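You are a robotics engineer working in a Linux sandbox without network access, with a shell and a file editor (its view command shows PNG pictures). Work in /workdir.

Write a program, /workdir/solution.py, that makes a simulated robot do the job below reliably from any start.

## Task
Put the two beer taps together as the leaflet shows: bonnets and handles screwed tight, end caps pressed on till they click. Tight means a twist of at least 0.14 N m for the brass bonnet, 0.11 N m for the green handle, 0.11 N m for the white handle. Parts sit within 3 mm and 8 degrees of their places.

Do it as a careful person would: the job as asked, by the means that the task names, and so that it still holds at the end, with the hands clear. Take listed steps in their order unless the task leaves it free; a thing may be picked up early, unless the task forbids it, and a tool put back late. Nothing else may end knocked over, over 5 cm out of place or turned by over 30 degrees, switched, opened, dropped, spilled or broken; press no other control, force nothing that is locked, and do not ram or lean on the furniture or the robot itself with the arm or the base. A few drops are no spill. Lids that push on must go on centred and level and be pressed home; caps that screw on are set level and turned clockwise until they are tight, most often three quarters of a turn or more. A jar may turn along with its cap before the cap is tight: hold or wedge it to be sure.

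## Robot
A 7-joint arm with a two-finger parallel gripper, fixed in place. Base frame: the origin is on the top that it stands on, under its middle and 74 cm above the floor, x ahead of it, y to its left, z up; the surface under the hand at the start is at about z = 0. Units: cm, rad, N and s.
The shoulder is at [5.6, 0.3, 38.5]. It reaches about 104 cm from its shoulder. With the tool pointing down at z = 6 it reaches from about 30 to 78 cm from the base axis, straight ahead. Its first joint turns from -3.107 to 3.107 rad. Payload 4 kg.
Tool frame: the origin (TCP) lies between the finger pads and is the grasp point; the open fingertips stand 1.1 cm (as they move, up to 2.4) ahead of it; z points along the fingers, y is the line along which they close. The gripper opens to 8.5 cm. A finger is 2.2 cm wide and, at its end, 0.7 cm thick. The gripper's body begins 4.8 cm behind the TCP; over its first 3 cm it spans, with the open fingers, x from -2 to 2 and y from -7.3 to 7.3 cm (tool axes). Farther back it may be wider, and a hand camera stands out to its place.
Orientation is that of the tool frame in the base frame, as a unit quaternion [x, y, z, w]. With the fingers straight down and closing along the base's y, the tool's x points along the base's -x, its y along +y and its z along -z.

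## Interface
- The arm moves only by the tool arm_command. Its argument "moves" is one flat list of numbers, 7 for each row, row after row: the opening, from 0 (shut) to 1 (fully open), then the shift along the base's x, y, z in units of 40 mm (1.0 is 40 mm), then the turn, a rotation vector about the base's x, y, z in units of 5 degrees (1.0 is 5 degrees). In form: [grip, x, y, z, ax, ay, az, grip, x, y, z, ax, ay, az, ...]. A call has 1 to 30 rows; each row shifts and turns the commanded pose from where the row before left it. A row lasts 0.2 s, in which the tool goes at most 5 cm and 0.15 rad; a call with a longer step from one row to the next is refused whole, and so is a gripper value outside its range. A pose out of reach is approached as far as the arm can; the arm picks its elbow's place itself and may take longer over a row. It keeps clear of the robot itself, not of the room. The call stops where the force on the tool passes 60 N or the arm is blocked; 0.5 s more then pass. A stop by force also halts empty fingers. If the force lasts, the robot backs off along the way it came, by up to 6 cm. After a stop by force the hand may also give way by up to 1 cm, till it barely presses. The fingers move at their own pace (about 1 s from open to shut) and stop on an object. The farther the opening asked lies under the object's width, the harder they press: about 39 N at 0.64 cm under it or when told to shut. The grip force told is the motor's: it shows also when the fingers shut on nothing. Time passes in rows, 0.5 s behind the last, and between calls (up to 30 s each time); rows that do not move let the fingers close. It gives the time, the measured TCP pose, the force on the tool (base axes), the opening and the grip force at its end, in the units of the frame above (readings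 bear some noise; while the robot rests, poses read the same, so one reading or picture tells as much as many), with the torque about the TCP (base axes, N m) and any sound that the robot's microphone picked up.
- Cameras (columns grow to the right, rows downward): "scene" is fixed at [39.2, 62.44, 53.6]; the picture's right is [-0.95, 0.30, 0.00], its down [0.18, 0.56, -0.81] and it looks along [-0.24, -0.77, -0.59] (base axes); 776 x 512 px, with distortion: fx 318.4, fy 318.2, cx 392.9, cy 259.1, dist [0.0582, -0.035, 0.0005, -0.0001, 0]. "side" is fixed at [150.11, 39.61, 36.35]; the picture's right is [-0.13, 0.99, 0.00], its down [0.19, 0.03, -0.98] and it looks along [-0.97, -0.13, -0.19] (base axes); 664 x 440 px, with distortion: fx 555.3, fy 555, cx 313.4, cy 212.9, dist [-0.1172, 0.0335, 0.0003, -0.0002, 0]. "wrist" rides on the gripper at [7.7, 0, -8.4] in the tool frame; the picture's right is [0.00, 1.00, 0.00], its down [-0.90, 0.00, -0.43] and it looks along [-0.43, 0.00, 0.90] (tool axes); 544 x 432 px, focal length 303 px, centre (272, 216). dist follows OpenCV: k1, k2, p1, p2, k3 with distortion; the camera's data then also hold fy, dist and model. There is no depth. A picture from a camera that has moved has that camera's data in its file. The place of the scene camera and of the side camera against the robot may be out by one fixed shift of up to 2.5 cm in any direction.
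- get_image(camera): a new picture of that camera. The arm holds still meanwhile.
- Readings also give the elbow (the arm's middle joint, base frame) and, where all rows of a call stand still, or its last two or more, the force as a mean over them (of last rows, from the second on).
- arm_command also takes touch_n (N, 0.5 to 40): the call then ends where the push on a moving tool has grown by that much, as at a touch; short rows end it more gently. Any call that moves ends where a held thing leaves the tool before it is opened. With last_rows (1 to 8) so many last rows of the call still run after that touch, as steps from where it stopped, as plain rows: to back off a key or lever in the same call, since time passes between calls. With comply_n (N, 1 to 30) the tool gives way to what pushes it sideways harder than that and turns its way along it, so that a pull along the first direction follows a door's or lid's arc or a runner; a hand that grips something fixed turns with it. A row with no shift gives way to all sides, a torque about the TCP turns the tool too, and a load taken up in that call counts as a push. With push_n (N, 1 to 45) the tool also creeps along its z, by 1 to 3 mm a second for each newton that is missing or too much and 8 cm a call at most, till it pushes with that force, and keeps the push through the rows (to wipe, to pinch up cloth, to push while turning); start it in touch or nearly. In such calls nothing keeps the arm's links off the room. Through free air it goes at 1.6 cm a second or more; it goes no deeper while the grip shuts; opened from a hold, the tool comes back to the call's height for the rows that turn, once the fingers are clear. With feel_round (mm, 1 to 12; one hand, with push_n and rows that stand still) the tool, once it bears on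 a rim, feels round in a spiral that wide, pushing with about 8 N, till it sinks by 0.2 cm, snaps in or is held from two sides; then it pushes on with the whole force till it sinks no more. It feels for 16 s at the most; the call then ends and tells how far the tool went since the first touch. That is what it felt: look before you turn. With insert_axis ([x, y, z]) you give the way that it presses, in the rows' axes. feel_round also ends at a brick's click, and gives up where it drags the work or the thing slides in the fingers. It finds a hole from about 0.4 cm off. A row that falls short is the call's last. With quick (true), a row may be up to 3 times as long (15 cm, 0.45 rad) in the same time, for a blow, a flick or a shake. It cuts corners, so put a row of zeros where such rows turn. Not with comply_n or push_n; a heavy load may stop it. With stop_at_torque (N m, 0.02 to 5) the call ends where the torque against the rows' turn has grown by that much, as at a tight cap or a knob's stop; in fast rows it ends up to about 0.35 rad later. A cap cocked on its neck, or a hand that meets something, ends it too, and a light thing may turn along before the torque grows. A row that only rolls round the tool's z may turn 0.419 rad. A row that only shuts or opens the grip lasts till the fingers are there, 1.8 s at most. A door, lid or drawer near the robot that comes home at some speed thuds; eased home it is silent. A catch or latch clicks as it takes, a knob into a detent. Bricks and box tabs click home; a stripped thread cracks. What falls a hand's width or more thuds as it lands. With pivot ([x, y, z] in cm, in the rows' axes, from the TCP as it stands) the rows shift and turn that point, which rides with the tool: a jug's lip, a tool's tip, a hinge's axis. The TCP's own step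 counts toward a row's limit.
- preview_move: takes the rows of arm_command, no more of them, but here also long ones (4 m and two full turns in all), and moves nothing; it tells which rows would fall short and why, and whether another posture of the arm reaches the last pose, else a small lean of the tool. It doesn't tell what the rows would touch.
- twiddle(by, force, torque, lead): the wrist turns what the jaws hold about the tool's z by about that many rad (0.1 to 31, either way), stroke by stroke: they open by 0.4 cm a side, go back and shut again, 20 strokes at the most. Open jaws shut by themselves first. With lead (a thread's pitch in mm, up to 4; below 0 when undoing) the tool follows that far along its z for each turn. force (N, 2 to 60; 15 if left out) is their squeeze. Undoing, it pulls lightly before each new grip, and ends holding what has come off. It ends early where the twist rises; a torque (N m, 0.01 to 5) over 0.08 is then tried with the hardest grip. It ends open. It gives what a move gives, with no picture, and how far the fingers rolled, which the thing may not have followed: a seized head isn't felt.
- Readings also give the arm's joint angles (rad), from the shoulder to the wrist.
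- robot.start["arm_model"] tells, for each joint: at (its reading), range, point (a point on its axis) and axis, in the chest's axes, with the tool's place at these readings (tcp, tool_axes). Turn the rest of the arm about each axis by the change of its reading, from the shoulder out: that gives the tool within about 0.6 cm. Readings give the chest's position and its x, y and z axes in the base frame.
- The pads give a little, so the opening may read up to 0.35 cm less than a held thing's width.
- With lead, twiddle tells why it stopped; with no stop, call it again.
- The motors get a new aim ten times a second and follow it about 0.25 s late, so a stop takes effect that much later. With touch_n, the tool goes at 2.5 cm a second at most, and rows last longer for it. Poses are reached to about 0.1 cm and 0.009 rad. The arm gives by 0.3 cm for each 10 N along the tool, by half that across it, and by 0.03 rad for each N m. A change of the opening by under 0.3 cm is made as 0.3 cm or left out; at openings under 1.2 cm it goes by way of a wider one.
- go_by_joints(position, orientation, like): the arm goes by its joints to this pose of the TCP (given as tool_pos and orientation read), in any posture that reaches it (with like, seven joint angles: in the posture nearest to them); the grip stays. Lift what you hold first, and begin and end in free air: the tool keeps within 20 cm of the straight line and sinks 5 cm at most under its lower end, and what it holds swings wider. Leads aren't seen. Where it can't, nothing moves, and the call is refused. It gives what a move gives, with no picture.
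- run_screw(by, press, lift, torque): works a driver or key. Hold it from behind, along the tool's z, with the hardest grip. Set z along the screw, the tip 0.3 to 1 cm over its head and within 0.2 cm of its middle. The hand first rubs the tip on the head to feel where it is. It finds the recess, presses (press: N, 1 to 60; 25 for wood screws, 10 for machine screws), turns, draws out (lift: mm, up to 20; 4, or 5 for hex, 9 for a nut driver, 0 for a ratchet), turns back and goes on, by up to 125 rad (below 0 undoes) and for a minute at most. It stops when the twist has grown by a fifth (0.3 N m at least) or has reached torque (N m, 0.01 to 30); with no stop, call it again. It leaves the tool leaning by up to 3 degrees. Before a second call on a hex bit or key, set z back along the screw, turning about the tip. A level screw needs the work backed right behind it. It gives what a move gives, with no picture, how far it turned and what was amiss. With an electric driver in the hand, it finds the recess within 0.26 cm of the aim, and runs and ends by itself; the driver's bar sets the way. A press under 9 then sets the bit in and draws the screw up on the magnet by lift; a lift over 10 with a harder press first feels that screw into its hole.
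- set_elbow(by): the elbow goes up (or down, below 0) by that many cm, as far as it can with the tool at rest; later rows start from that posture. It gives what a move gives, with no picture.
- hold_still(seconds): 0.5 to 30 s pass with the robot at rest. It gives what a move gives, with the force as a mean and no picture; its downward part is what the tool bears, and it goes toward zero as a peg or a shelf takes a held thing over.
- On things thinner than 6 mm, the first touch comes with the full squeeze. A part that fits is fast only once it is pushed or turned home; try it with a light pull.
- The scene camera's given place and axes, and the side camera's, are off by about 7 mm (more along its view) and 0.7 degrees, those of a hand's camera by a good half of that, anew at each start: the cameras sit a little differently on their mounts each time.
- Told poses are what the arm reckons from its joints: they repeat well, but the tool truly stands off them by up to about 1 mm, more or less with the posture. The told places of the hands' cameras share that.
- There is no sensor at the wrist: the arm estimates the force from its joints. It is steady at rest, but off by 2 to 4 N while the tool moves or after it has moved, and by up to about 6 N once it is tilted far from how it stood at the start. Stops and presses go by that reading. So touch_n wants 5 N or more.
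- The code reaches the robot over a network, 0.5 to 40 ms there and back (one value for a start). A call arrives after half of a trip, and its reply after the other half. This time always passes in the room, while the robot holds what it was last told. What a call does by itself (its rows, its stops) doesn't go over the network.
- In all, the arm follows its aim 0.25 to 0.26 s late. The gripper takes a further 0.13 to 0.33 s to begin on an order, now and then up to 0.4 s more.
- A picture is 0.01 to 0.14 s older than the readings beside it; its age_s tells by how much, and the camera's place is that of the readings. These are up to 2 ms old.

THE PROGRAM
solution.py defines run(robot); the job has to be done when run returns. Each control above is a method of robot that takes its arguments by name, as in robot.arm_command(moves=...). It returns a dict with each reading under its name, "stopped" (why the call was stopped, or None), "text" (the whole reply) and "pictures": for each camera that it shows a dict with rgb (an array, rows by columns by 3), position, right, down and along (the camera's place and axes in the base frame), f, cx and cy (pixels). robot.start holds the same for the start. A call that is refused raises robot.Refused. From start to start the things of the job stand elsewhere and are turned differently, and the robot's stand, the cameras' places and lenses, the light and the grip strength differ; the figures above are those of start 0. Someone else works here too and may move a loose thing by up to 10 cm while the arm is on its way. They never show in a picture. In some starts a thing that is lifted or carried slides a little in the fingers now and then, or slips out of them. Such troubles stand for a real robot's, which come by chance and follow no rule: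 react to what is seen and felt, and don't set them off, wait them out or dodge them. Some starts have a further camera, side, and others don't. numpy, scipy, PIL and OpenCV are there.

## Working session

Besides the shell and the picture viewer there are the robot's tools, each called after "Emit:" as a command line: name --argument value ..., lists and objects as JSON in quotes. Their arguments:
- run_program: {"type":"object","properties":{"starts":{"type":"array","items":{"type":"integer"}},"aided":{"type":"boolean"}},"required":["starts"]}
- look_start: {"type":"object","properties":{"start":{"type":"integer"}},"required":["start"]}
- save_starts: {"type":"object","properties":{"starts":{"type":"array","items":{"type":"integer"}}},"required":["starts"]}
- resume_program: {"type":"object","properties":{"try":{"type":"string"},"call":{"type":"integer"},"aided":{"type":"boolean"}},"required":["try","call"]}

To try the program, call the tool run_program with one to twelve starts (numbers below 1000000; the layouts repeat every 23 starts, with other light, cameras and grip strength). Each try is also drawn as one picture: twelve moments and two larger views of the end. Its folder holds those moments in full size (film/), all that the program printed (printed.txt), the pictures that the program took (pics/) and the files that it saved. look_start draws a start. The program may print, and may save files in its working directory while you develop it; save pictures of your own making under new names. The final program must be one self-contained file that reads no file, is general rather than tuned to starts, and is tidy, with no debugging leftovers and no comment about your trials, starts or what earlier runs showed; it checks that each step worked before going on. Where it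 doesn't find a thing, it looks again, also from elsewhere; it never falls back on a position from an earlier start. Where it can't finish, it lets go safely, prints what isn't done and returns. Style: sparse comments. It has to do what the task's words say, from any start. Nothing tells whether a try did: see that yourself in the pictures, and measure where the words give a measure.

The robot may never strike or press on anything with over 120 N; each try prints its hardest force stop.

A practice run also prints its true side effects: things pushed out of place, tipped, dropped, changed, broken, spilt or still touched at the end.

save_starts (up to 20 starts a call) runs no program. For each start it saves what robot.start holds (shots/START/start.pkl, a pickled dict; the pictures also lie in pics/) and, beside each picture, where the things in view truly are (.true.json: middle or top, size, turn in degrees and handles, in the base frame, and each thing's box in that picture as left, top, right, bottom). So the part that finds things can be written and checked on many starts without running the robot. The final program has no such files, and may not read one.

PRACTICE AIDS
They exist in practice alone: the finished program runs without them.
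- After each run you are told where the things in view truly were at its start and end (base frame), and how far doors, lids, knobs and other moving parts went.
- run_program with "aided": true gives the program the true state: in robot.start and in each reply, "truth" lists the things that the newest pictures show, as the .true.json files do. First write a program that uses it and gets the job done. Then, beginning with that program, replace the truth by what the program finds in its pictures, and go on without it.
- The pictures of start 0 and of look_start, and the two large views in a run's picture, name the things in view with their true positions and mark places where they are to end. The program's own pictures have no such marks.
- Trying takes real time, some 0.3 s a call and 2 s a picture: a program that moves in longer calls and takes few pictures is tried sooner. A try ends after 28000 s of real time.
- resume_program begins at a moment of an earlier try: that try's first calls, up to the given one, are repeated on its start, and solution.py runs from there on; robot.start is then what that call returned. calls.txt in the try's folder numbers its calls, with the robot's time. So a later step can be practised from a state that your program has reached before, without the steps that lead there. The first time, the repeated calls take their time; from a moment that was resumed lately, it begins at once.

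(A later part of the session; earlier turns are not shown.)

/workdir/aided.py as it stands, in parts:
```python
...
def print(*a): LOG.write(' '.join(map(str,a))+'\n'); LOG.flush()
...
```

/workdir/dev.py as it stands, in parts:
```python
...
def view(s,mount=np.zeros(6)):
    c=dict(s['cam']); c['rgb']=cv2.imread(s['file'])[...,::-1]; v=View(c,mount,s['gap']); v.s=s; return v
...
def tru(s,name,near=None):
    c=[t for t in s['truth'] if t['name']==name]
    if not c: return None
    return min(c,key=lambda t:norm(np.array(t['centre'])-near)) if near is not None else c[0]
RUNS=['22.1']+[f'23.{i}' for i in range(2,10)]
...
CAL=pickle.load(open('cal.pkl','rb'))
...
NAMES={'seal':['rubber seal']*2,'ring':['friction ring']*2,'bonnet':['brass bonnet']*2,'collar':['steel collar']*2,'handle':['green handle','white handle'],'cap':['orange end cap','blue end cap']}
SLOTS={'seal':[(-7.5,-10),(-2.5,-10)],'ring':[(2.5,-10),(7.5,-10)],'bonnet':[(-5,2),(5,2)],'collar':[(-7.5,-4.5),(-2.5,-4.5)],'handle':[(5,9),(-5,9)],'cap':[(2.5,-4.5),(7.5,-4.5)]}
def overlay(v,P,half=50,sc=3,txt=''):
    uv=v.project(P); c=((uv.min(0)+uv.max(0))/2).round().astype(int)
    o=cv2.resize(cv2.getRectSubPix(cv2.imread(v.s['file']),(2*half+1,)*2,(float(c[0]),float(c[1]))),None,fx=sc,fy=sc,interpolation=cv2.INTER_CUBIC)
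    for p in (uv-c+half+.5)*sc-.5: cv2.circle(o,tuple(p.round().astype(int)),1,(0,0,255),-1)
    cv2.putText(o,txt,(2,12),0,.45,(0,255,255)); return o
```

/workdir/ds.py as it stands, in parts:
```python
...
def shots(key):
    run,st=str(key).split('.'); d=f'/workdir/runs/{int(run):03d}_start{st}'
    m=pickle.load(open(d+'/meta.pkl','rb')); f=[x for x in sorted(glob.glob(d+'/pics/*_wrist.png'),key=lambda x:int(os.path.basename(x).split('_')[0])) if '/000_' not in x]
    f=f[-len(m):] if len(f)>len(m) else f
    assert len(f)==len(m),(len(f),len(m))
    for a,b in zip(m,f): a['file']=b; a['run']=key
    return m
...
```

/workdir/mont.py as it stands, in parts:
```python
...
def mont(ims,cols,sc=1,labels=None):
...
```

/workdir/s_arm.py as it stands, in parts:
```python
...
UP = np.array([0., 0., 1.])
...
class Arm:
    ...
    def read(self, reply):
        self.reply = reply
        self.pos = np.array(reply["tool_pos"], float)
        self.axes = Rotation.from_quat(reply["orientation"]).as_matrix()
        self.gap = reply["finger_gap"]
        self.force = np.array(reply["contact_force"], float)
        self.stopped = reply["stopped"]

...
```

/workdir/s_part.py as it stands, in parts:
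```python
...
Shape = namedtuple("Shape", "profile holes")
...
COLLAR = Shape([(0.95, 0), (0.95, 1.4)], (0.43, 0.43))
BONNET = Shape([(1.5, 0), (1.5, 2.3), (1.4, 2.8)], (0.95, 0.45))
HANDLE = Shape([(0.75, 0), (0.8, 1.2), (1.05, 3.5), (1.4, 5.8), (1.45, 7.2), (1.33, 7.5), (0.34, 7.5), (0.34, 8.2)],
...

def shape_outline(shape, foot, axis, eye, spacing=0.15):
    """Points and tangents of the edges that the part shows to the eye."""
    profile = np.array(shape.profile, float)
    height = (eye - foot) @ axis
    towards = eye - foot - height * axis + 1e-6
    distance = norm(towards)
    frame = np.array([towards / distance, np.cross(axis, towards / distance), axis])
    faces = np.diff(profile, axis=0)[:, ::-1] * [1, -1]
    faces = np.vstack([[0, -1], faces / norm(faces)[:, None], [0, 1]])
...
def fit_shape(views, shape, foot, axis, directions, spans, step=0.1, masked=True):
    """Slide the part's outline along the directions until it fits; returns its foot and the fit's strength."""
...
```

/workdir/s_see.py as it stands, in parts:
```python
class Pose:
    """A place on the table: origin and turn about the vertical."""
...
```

```bash
cd /workdir && for f in ds.py dev.py t2.py t3.py last.sh zoom.py mont.py; do echo "#### $f"; cat $f; done
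```

```text
#### ds.py
import glob,pickle,cv2,numpy as np,os
def shots(key):
    run,st=str(key).split('.'); d=f'/workdir/runs/{int(run):03d}_start{st}'
    m=pickle.load(open(d+'/meta.pkl','rb')); f=[x for x in sorted(glob.glob(d+'/pics/*_wrist.png'),key=lambda x:int(os.path.basename(x).split('_')[0])) if '/000_' not in x]
    f=f[-len(m):] if len(f)>len(m) else f
    assert len(f)==len(m),(len(f),len(m))
    for a,b in zip(m,f): a['file']=b; a['run']=key
    return m
if __name__=='__main__':
    import sys,re
    from mont import mont
    # ds.py cols scale x,y,w,h|- regex runs...
    m=[s for r in sys.argv[5:] for s in shots(r) if re.search(sys.argv[4],s['tag'])]
    x,y,w,h=map(int,sys.argv[3].split(',')) if sys.argv[3]!='-' else (0,0,544,432)
    cv2.imwrite('v/a.png',mont([cv2.imread(s['file'])[y:y+h,x:x+w] for s in m],int(sys.argv[1]),float(sys.argv[2]),[f"{s['run']} {s['tag']}" for s in m])); print(len(m))
#### dev.py
import numpy as np,cv2,time
from ds import shots
from mont import mont
exec(open('s_arm.py').read()+open('s_see.py').read()+open('s_part.py').read())
np.set_printoptions(precision=2,suppress=True,linewidth=200)
def view(s,mount=np.zeros(6)):
    c=dict(s['cam']); c['rgb']=cv2.imread(s['file'])[...,::-1]; v=View(c,mount,s['gap']); v.s=s; return v
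def bgr(v): return np.ascontiguousarray(v.rgb[...,::-1].astype(np.uint8))
def tru(s,name,near=None):
    c=[t for t in s['truth'] if t['name']==name]
    if not c: return None
    return min(c,key=lambda t:norm(np.array(t['centre'])-near)) if near is not None else c[0]
RUNS=['22.1']+[f'23.{i}' for i in range(2,10)]
import pickle,re
CAL=pickle.load(open('cal.pkl','rb'))
SH={'seal':RING,'ring':RING,'collar':COLLAR,'bonnet':BONNET,'handle':HANDLE,'cap':CAP}
NAMES={'seal':['rubber seal']*2,'ring':['friction ring']*2,'bonnet':['brass bonnet']*2,'collar':['steel collar']*2,'handle':['green handle','white handle'],'cap':['orange end cap','blue end cap']}
SLOTS={'seal':[(-7.5,-10),(-2.5,-10)],'ring':[(2.5,-10),(7.5,-10)],'bonnet':[(-5,2),(5,2)],'collar':[(-7.5,-4.5),(-2.5,-4.5)],'handle':[(5,9),(-5,9)],'cap':[(2.5,-4.5),(7.5,-4.5)]}
def overlay(v,P,half=50,sc=3,txt=''):
    uv=v.project(P); c=((uv.min(0)+uv.max(0))/2).round().astype(int)
    o=cv2.resize(cv2.getRectSubPix(cv2.imread(v.s['file']),(2*half+1,)*2,(float(c[0]),float(c[1]))),None,fx=sc,fy=sc,interpolation=cv2.INTER_CUBIC)
    for p in (uv-c+half+.5)*sc-.5: cv2.circle(o,tuple(p.round().astype(int)),1,(0,0,255),-1)
    cv2.putText(o,txt,(2,12),0,.45,(0,255,255)); return o
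#### t2.py
from dev import *
import re,pickle
out={}
for r in RUNS:
    m=shots(r); vs=[view(s) for s in m if s['tag']=='survey']; t=time.time(); poses={}; txt=''
    for p,n in zip(PLATES,('tap tower','tap parts board','drip tray board')):
        poses[p.name],l=find_plate(vs,p); tt=[x for s in m[:7] if (x:=tru(s,n))][0]
        txt+='%.2f %s %d | '%(l,(poses[p.name].origin-tt['centre'])[:2].round(1),wrap(poses[p.name].yaw-tt['yaw']))
    t1=time.time()-t; vs=[view(s) for s in m if s['tag'] in('survey','calib')]
    poses,mount,sup=fit_plates(vs,poses,np.zeros(6),True); print(r,txt,'%.1f %.1f'%(t1,time.time()-t))
    d='runs/%03d_start%s/'%(int(r.split('.')[0]),r.split('.')[1]); L=open(d+('log.txt' if r!='22.1' else 'printed.txt')).read()
    st=[np.array(x.split(),float) for x in re.findall(r'stem \[([^]]*)\]',L)]; T=poses['tap tower']
    print('    ',mount,list(sup.values()),np.round(fit_plates.dbg,2),T.local(st[0])[:2],T.local(st[1])[:2],np.array([poses['parts board'].local(np.array(tru(m[2],n)['centre']))[:2] for n in('blue end cap','white handle') if tru(m[2],n)]).ravel())
    out[r]=({k:(*v.origin[:2],v.yaw) for k,v in poses.items()},mount,st)
pickle.dump(out,open('cal.pkl','wb'))
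#### t3.py
from dev import *
ims=[]
for r in RUNS:
    m=shots(r); B=Pose(*CAL[r][0]['parts board']); mount=CAL[r][1]; E=[];S=[]
    for s in m:
        g=re.match(r'(pre|over) (\w+)(\d)',s['tag'])
        if not g: continue
        kind,i=g[2],int(g[3]); v=view(s,mount); sh=SH[kind]
        if g[1]=='pre':
            P=B(*SLOTS[kind][i],1); f,sc=fit_shape([v],sh,P,UP,np.eye(3)[:2],[.8,.8]); t=tru(s,NAMES[kind][i],P)
            E.append((f-t['centre'])[:2]@s['axes'][:2,:2]); S.append(sc)
        else:
            t=tru(s,NAMES[kind][i],s['pos']); P=np.array(t['centre'])-UP*sh.profile[-1][1]/2; f,sc=fit_shape([v],sh,P,UP,np.eye(3),[.2,.2,.2],masked=False)
        if r in('23.3','23.7') and i==(r=='23.7'): ims.append(overlay(v,shape_outline(sh,f,UP,v.eye)[0],*((75,2) if kind=='handle' or g[1]=='over' and kind in('cap','bonnet') else (37,4)),txt='%s %.2f'%(s['tag'],sc)))
    E=np.array(E); print(r,'x',E[:,0],'y %.2f'%E[:,1].mean(),'\n     s',np.array(S))
cv2.imwrite('v/a.png',mont(ims,6))
#### last.sh
ls -d /workdir/runs/* | tail -${1:-1}
#### zoom.py
import sys
from crop import *
# zoom.py cols scale x y w h files
c,sc,x,y,w,h=int(sys.argv[1]),float(sys.argv[2]),*map(int,sys.argv[3:7]); f=sys.argv[7:]
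cv2.imwrite('v/a.png',mont([crop(p,x,y,w,h,sc) for p in f],c,1,['     '+p.split('/')[-1][:3] for p in f]))
#### mont.py
import sys,cv2,numpy as np
# mont.py out cols scale files...
def mont(ims,cols,sc=1,labels=None):
    ims=[cv2.resize(i,None,fx=sc,fy=sc,interpolation=cv2.INTER_CUBIC if sc>1 else cv2.INTER_AREA) for i in ims]
    h=max(i.shape[0] for i in ims);w=max(i.shape[1] for i in ims)
    rows=-(-len(ims)//cols);o=np.zeros((rows*h,cols*w,3),np.uint8)
    for k,i in enumerate(ims):
        if i.ndim==2: i=np.dstack([i]*3)
        i=np.ascontiguousarray(i)
        if labels: cv2.putText(i,str(labels[k]),(3,14),0,.5,(0,255,255),1)
        o[k//cols*h:k//cols*h+i.shape[0],k%cols*w:k%cols*w+i.shape[1]]=i
    return o
if __name__=='__main__':
    f=sys.argv[4:]
    cv2.imwrite(sys.argv[1],mont([cv2.imread(x) for x in f],int(sys.argv[2]),float(sys.argv[3]),[x.split('/')[-1][:-4] for x in f]))
```

```bash
cd /workdir && python3 ds.py 3 1 - 'survey|calib|pre drip|hover drip' 23.3 && cat shots/3/pics/000_scene.true.json | head -c 3000
```

```text
11
{"time_s": 0.0, "things": [{"name": "tap tower", "centre": [46.2, 9.6, 11.2], "size": [22.0, 22.0, 22.4], "yaw": 41.0, "tilt": 0, "foot_top_z": [0.0, 22.4], "box": [298, 203, 452, 374]}, {"name": "drip pan", "centre": [34.6, -15.4, 2.1], "size": [17.8, 8.5, 2.2], "yaw": 40.0, "tilt": 0, "foot_top_z": [1.0, 3.2], "box": [239, 372, 377, 508]}, {"name": "drip grid", "centre": [26.5, -5.8, 3.1], "size": [16.9, 7.6, 1.8], "yaw": 40.0, "tilt": 0, "foot_top_z": [2.2, 4.0], "box": [198, 336, 320, 435]}, {"name": "rubber seal", "centre": [67.1, 18.6, 1.4], "size": [1.8, 1.7, 0.8], "yaw": 46.0, "tilt": 0, "foot_top_z": [1.0, 1.8], "box": [460, 266, 468, 274]}, {"name": "friction ring", "centre": [74.1, 25.7, 1.4], "size": [1.8, 1.7, 0.8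], "yaw": 46.0, "tilt": 0, "foot_top_z": [1.0, 1.8], "box": [479, 247, 487, 253]}, {"name": "steel collar", "centre": [63.2, 22.4, 1.7], "size": [1.9, 1.8, 1.4], "yaw": 46.0, "tilt": 0, "foot_top_z": [1.0, 2.4], "box": [438, 256, 447, 266]}, {"name": "rubber seal", "centre": [70.6, 22.1, 1.4], "size": [1.8, 1.7, 0.8], "yaw": 46.0, "tilt": 0, "foot_top_z": [1.0, 1.8], "box": [470, 257, 478, 263]}, {"name": "friction ring", "centre": [77.6, 29.3, 1.4], "size": [1.8, 1.7, 0.8], "yaw": 46.0, "tilt": 0, "foot_top_z": [1.0, 1.8], "box": [488, 238, 495, 244]}, {"name": "steel collar", "centre": [66.7, 26.0, 1.7], "size": [1.9, 1.8, 1.4], "yaw": 46.0, "tilt": 0, "foot_top_z": [1.0, 2.4], "box": [449, 247, 458, 256]}, {"name": "brass bonnet", "centre": [60.3, 28.8, 2.4], "size": [3.0, 2.9, 2.8], "yaw": 46.0, "tilt": 0, "foot_top_z": [1.0, 3.8], "box": [419, 237, 431, 253]}, {"name": "green handle", "centre": [62.3, 40.8, 5.1], "size": [2.9, 2.9, 8.2], "yaw": 46.0, "tilt": 0, "foot_top_z": [1.0, 9.2], "box": [418, 197, 429, 226]}, {"name": "orange end cap", "centre": [70.2, 29.6, 1.9], "size": [3.0, 3.0, 1.8], "yaw": 46.0, "tilt": 0, "foot_top_z": [1.0, 2.9], "box": [456, 236, 469, 248]}, {"name": "brass bonnet", "centre": [67.3, 35.9, 2.4], "size": [3.0, 2.9, 2.8], "yaw": 46.0, "tilt": 0, "foot_top_z": [1.0, 3.8], "box": [439, 220, 451, 235]}, {"name": "white handle", "centre": [55.3, 33.7, 5.1], "size": [2.9, 2.9, 8.2], "yaw": 46.0, "tilt": 0, "foot_top_z": [1.0, 9.2], "box": [397, 211, 408, 241]}, {"name": "blue end cap", "centre": [73.7, 33.1, 1.9], "size": [3.0, 3.0, 1.8], "yaw": 46.0, "tilt": 0, "foot_top_z": [1.0, 2.9], "box": [466, 228, 478, 239]}, {"name": "drip tray board", "centre": [30.4, -10.4, 1.1], "size": [21.0, 25.0, 2.2], "yaw": 40.0, "tilt": 0, "foot_top_z": [0.0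, 2.2], "box": [179, 330, 394, 525]}]}
```

View /workdir/v/a.png

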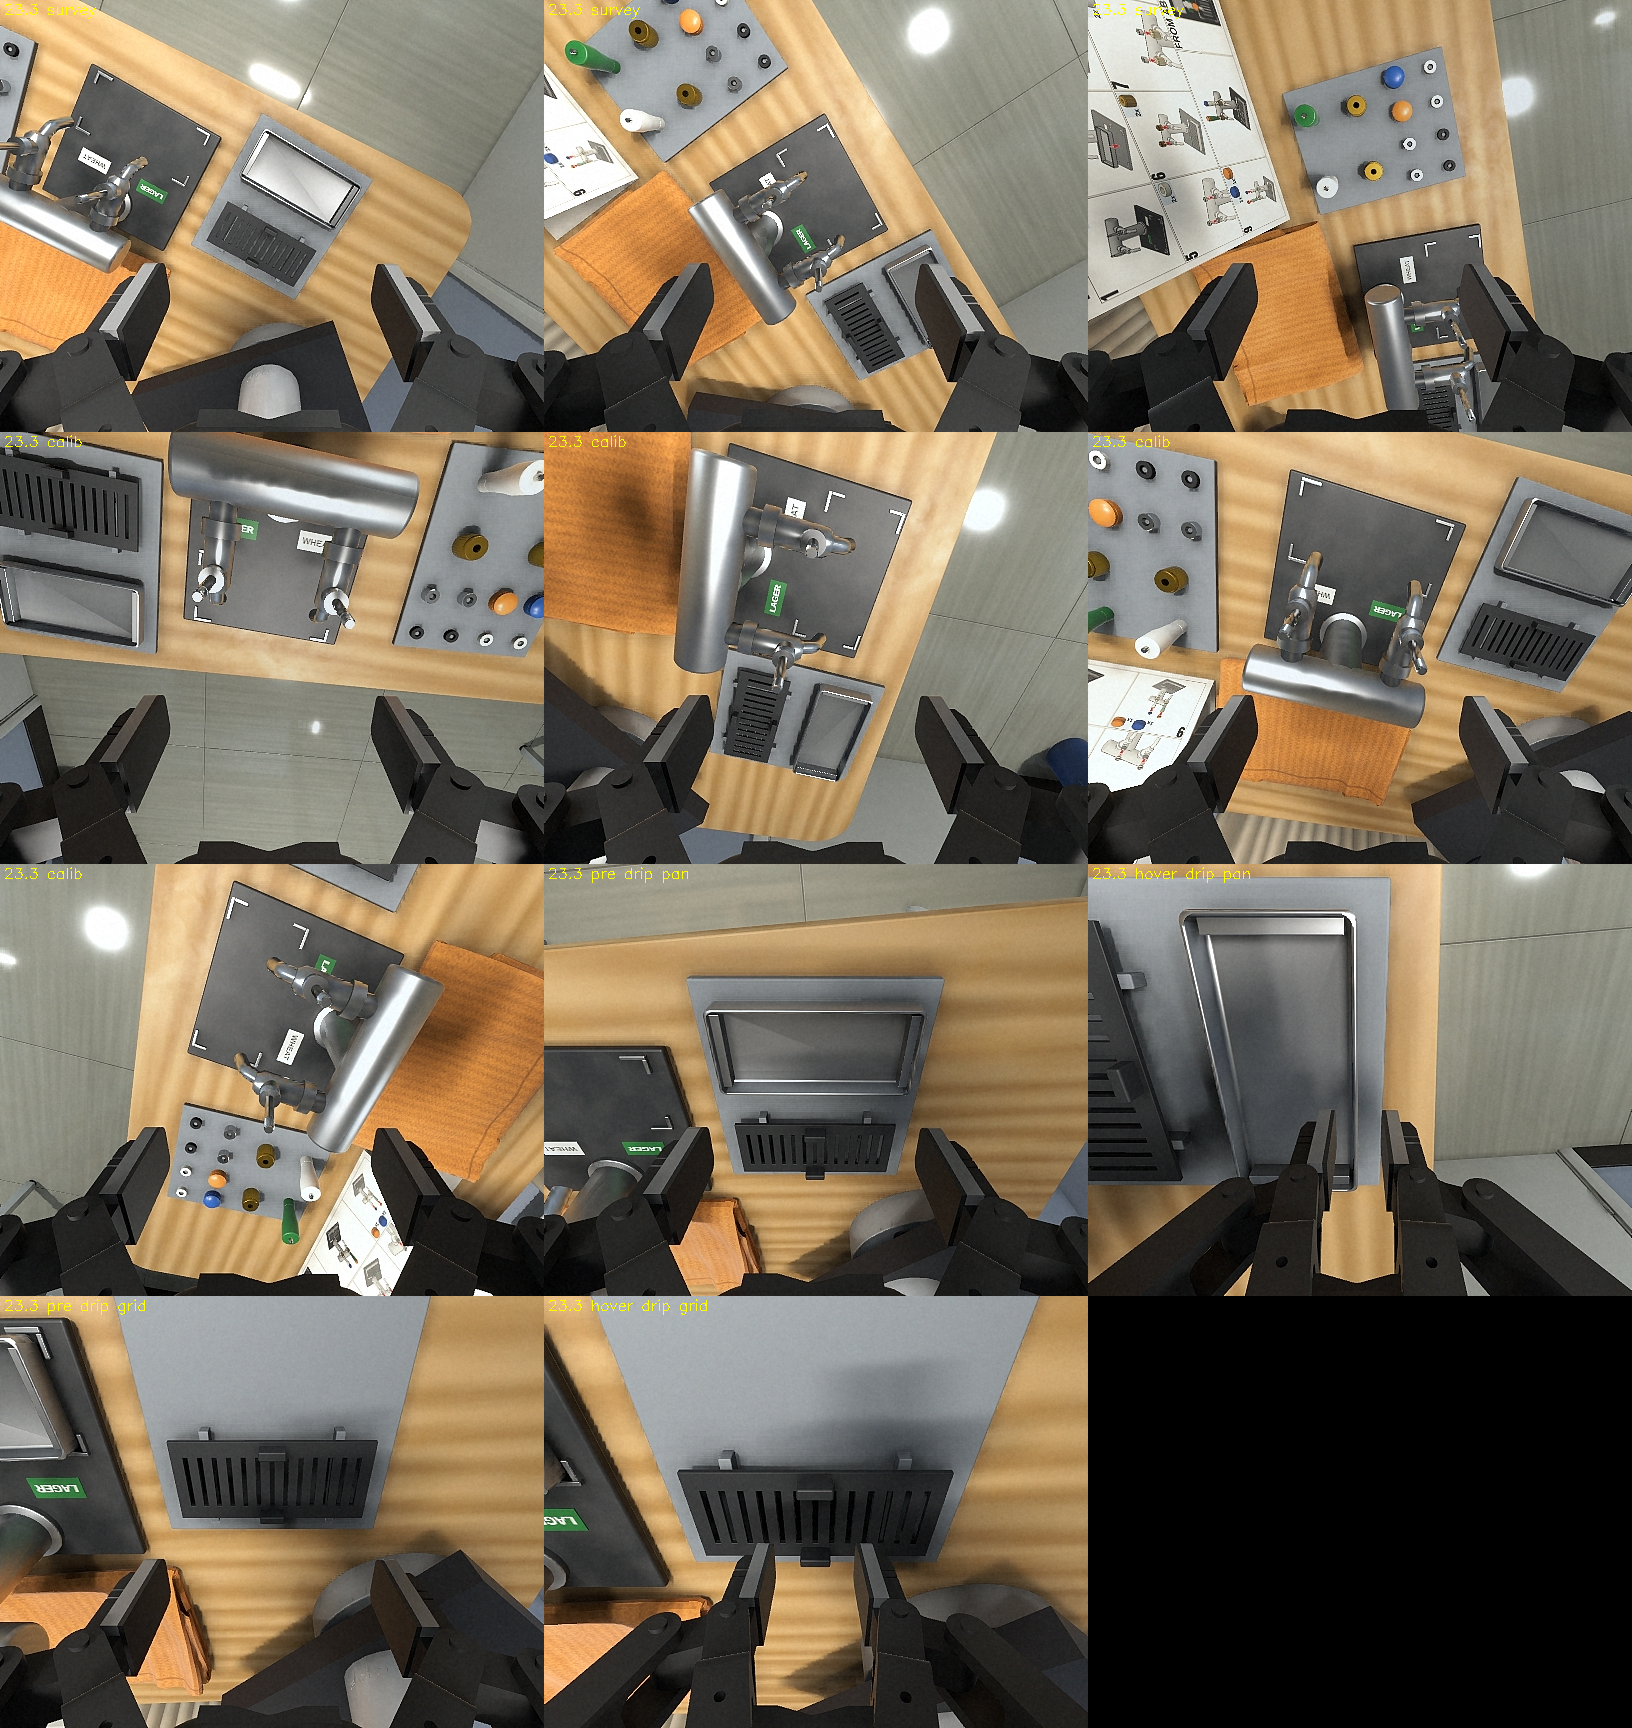

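```bash
cd /workdir && python3 ds.py 4 2 170,170,204,200 '(pre|over|done) cap' 23.3 23.7
```

```text
12
```

View /workdir/v/a.png

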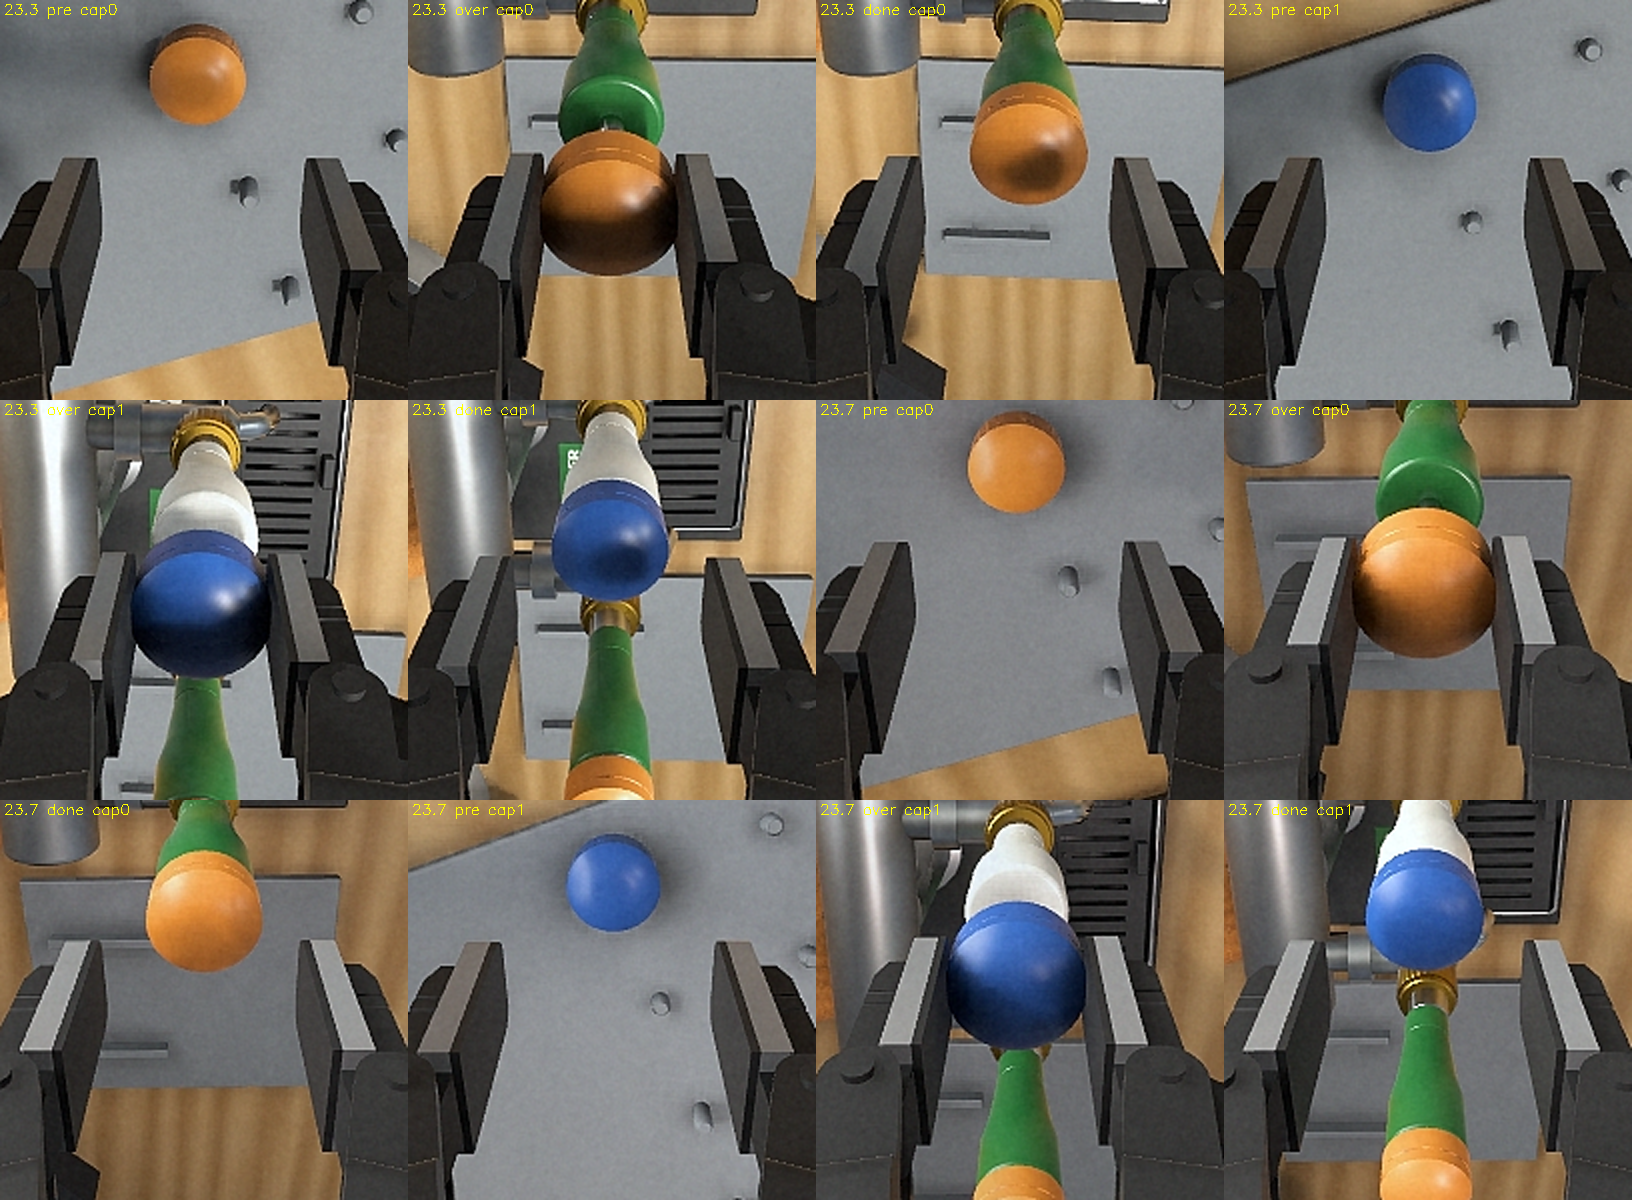

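```bash
cd /workdir && cat > t4.py <<'EOF'
from dev import *
import sys
kind=sys.argv[1]
D=[]
for r in RUNS:
    m=shots(r); B=Pose(*CAL[r][0]['parts board']); mount=CAL[r][1]
    for s in m:
        g=re.match(r'(pre|over|done) (\w+)(\d)',s['tag'])
        if not g or g[2]!=kind: continue
        i=int(g[3]); v=view(s,mount); t=tru(s,NAMES[kind][i],B(*SLOTS[kind][i],1) if g[1]=='pre' else s['pos'])
        if t is None or t['tilt']>2: continue
        if kind!='cap' and g[1]!='pre': continue
        H={'cap':1.85,'handle':8.2,'bonnet':2.8}[kind]
        f=np.array(t['centre'])-UP*H/2
        if g[1]=='pre': f[2]=1
        D.append((v,f))
print(len(D))
def make(x):
    if kind=='cap':
        r,h,H=x
        return Shape([(r,0),(r,h)]+[(max(.02,r*np.cos(a)),h+(H-h)*np.sin(a)) for a in np.radians([30,50,70,88])],(0,0))
    if kind=='handle':
        return Shape([(x[0],0),(x[1],1.4),(x[2],3),(x[3],4.5),(x[4],6),(x[5],7.2),(x[6],7.5),(x[7],7.5),(x[7],8.2)],(0,0))
    return Shape([(x[0],0),(x[0],x[1]),(x[2],2.8)],(0,x[3]))
x=np.array({'cap':[1.5,1.1,1.85],'handle':[.85,.85,1.,1.25,1.42,1.45,1.3,.34],'bonnet':[1.5,2.3,1.38,.45]}[kind])
def sc(x): 
    sh=make(x); return np.mean([fit_shape([v],sh,f,UP,np.eye(3)[:2],[.1,.1])[1] for v,f in D])
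b=sc(x); print(b)
for st in(.1,.05,.025):
  for rep in range(2):
    for k in range(len(x)):
        for sg in(1,-1):
            while True:
                y=x.copy(); y[k]+=sg*st; c=sc(y)
                if c>b: x,b=y,c
                else: break
  print(st,x,b,flush=True)
sh=make(x); print(np.round(sh.profile,2).tolist())
ims=[]
for v,f in D[::max(1,len(D)//12)][:12]:
    g,s=fit_shape([v],sh,f,UP,np.eye(3)[:2],[.5,.5]); ims.append(overlay(v,shape_outline(sh,g,UP,v.eye)[0],*((70,2) if kind=='handle' else (47,3)),txt='%.2f %s'%(s,(g-f)[:2])))
cv2.imwrite(f'v/{kind}.png',mont(ims,6))
EOF
(python3 t4.py cap; python3 t4.py bonnet) > /tmp/a.txt & python3 t4.py handle; wait; cat /tmp/a.txt; python3 mont.py v/a.png 1 1 v/cap.png v/handle.png v/bonnet.png
```

```text
18
0.9956187124802285
0.1 [0.95 1.05 1.2  1.35 1.42 1.45 1.4  0.34] 1.3447476431840044
0.05 [0.95 1.05 1.15 1.35 1.42 1.45 1.4  0.29] 1.370709575050157
0.025 [0.98 1.03 1.13 1.35 1.44 1.47 1.4  0.32] 1.3933054251333892
[[0.98, 0.0], [1.03, 1.4], [1.13, 3.0], [1.35, 4.5], [1.44, 6.0], [1.48, 7.2], [1.4, 7.5], [0.32, 7.5], [0.32, 8.2]]
50
1.4416773681147352
0.1 [1.5  1.1  1.85] 1.4416773681147352
0.05 [1.5  1.2  1.75] 1.45571216645257
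0.025 [1.5  1.18 1.75] 1.4600143238971182
[[1.5, 0.0], [1.5, 1.18], [1.3, 1.46], [0.96, 1.62], [0.51, 1.72], [0.05, 1.75]]
18
1.6106530960423382
0.1 [1.4  2.7  1.38 0.45] 1.745820898833798
0.05 [1.4  2.65 1.33 0.45] 1.7677145174233952
0.025 [1.4  2.63 1.35 0.45] 1.7746000425662558
[[1.4, 0.0], [1.4, 2.63], [1.35, 2.8]]
```

View /workdir/v/a.png

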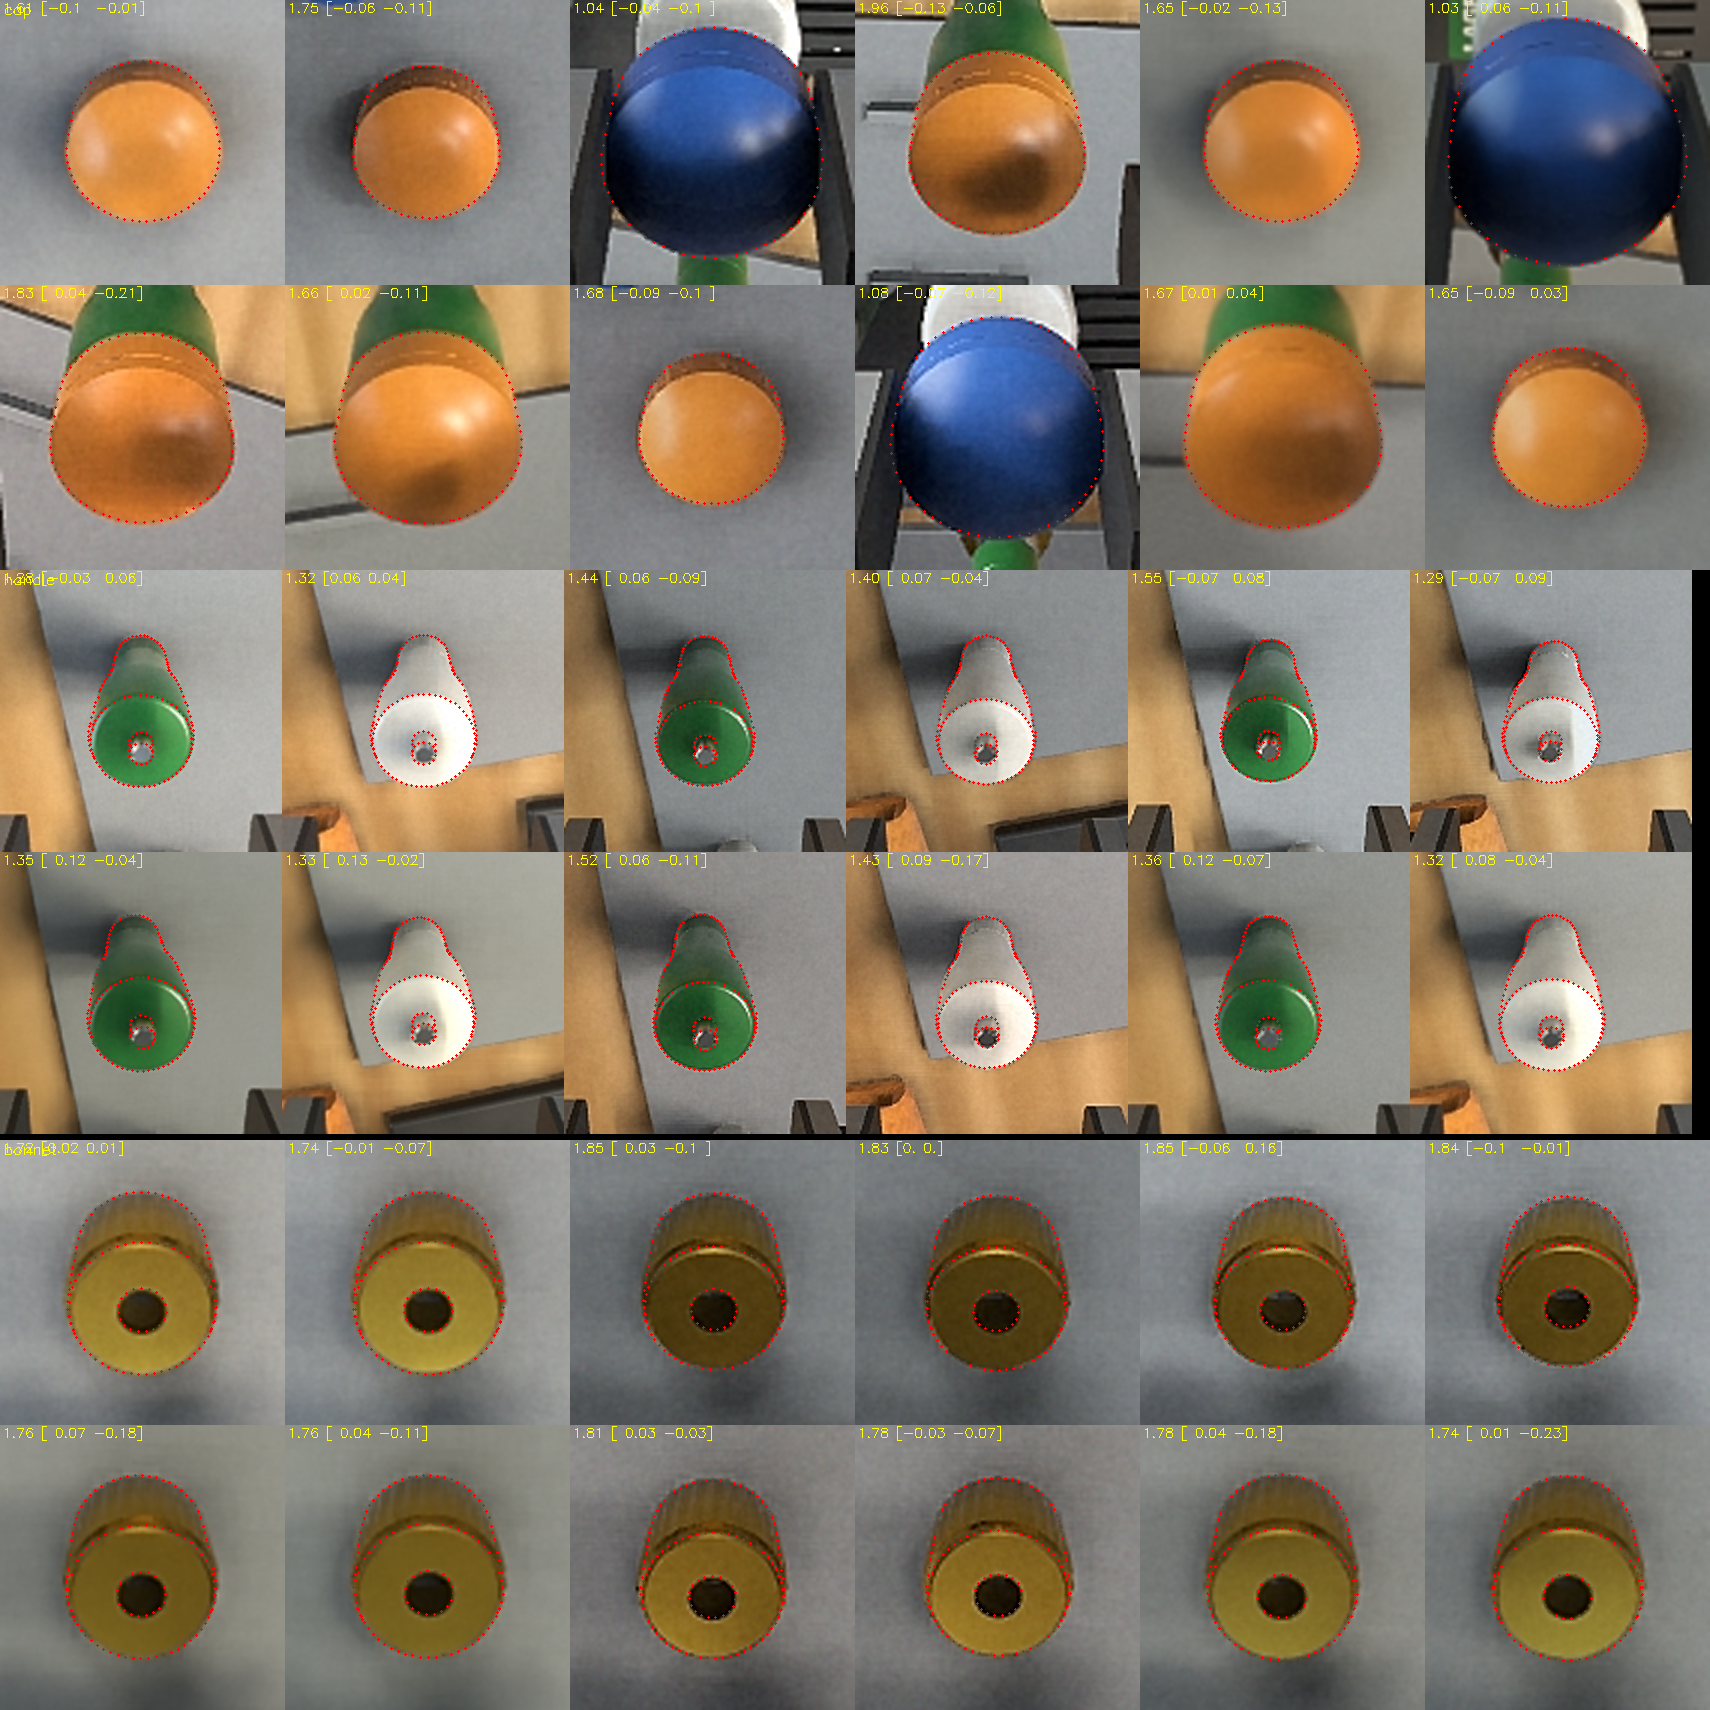

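```bash
cd /workdir && python3 - <<'EOF'
import re
s=open('s_part.py').read()
a=s.index('BONNET = Shape'); b=s.index('def shape_outline')
s=s[:a]+'''BONNET = Shape([(1.42, 0), (1.45, 2.3), (1.36, 2.8)], (0.95, 0.45))
HANDLE = Shape([(0.98, 0), (1.12, 3), (1.35, 4.5), (1.47, 7.2), (1.4, 7.5), (0.3, 7.5), (0.3, 8.2)], (0.4, 0))
CAP = Shape([(1.5, 0), (1.5, 1.2), (1, 1.6), (0.05, 1.85)], (0.3, 0))


'''+s[b:]
open('s_part.py','w').write(s)
EOF
python3 t3.py; python3 ds.py 3 1 - '(lift|over|done) drip' 23.3 23.7
```

```text
22.1 x [-0.05  0.02 -0.03 -0.03 -0.01  0.03  0.05 -0.07 -0.02  0.07 -0.08 -0.05] y -0.01 
     s [2.01 2.06 1.86 1.95 1.75 1.74 1.24 1.18 1.28 1.28 1.64 1.52]
23.2 x [-0.01 -0.1  -0.05  0.01  0.08 -0.02 -0.   -0.02 -0.    0.05 -0.09 -0.07] y 0.06 
     s [2.06 2.06 2.1  2.13 1.84 1.83 1.4  1.31 1.45 1.36 1.8  1.66]
23.3 x [-0.   -0.06  0.   -0.   -0.15 -0.07 -0.1  -0.07  0.   -0.01 -0.03 -0.21] y -0.09 
     s [2.19 2.25 2.08 2.14 1.87 1.83 1.41 1.43 1.54 1.27 1.74 1.72]
23.4 x [ 0.05 -0.02  0.02  0.06  0.16  0.09  0.07  0.01  0.04  0.11 -0.06 -0.03] y 0.09 
     s [2.   2.01 2.03 2.1  1.76 1.76 1.28 1.21 1.35 1.3  1.68 1.58]
23.5 x [-0.04 -0.13 -0.07 -0.01  0.03  0.01  0.02 -0.08 -0.01 -0.02 -0.15 -0.08] y 0.13 
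     s [2.31 2.24 2.05 2.16 1.83 1.83 1.42 1.45 1.54 1.42 1.81 1.71]
23.6 x [ 0.05 -0.03  0.04  0.04  0.15  0.17  0.05 -0.05  0.08  0.04 -0.01 -0.  ] y 0.12 
     s [2.02 2.05 2.02 2.03 1.78 1.74 1.35 1.29 1.34 1.3  1.69 1.58]
23.7 x [-0.01 -0.17 -0.22 -0.16  0.03  0.05  0.05 -0.08 -0.03  0.02 -0.12 -0.12] y 0.08 
     s [2.27 2.19 2.07 2.18 1.83 1.76 1.22 1.25 1.34 1.57 1.73 1.57]
23.8 x [ 0.01  0.06  0.01  0.01  0.03 -0.04  0.08  0.05  0.06  0.16 -0.01  0.06] y -0.04 
     s [1.73 1.66 1.81 1.86 1.7  1.58 1.06 1.19 1.22 1.37 1.55 1.47]
23.9 x [-0.04 -0.06 -0.02 -0.03 -0.05 -0.07  0.05 -0.03  0.05  0.03 -0.05 -0.03] y -0.03 
     s [2.02 1.98 1.98 2.03 1.86 1.82 1.16 1.25 1.28 1.58 1.65 1.48]
16
```

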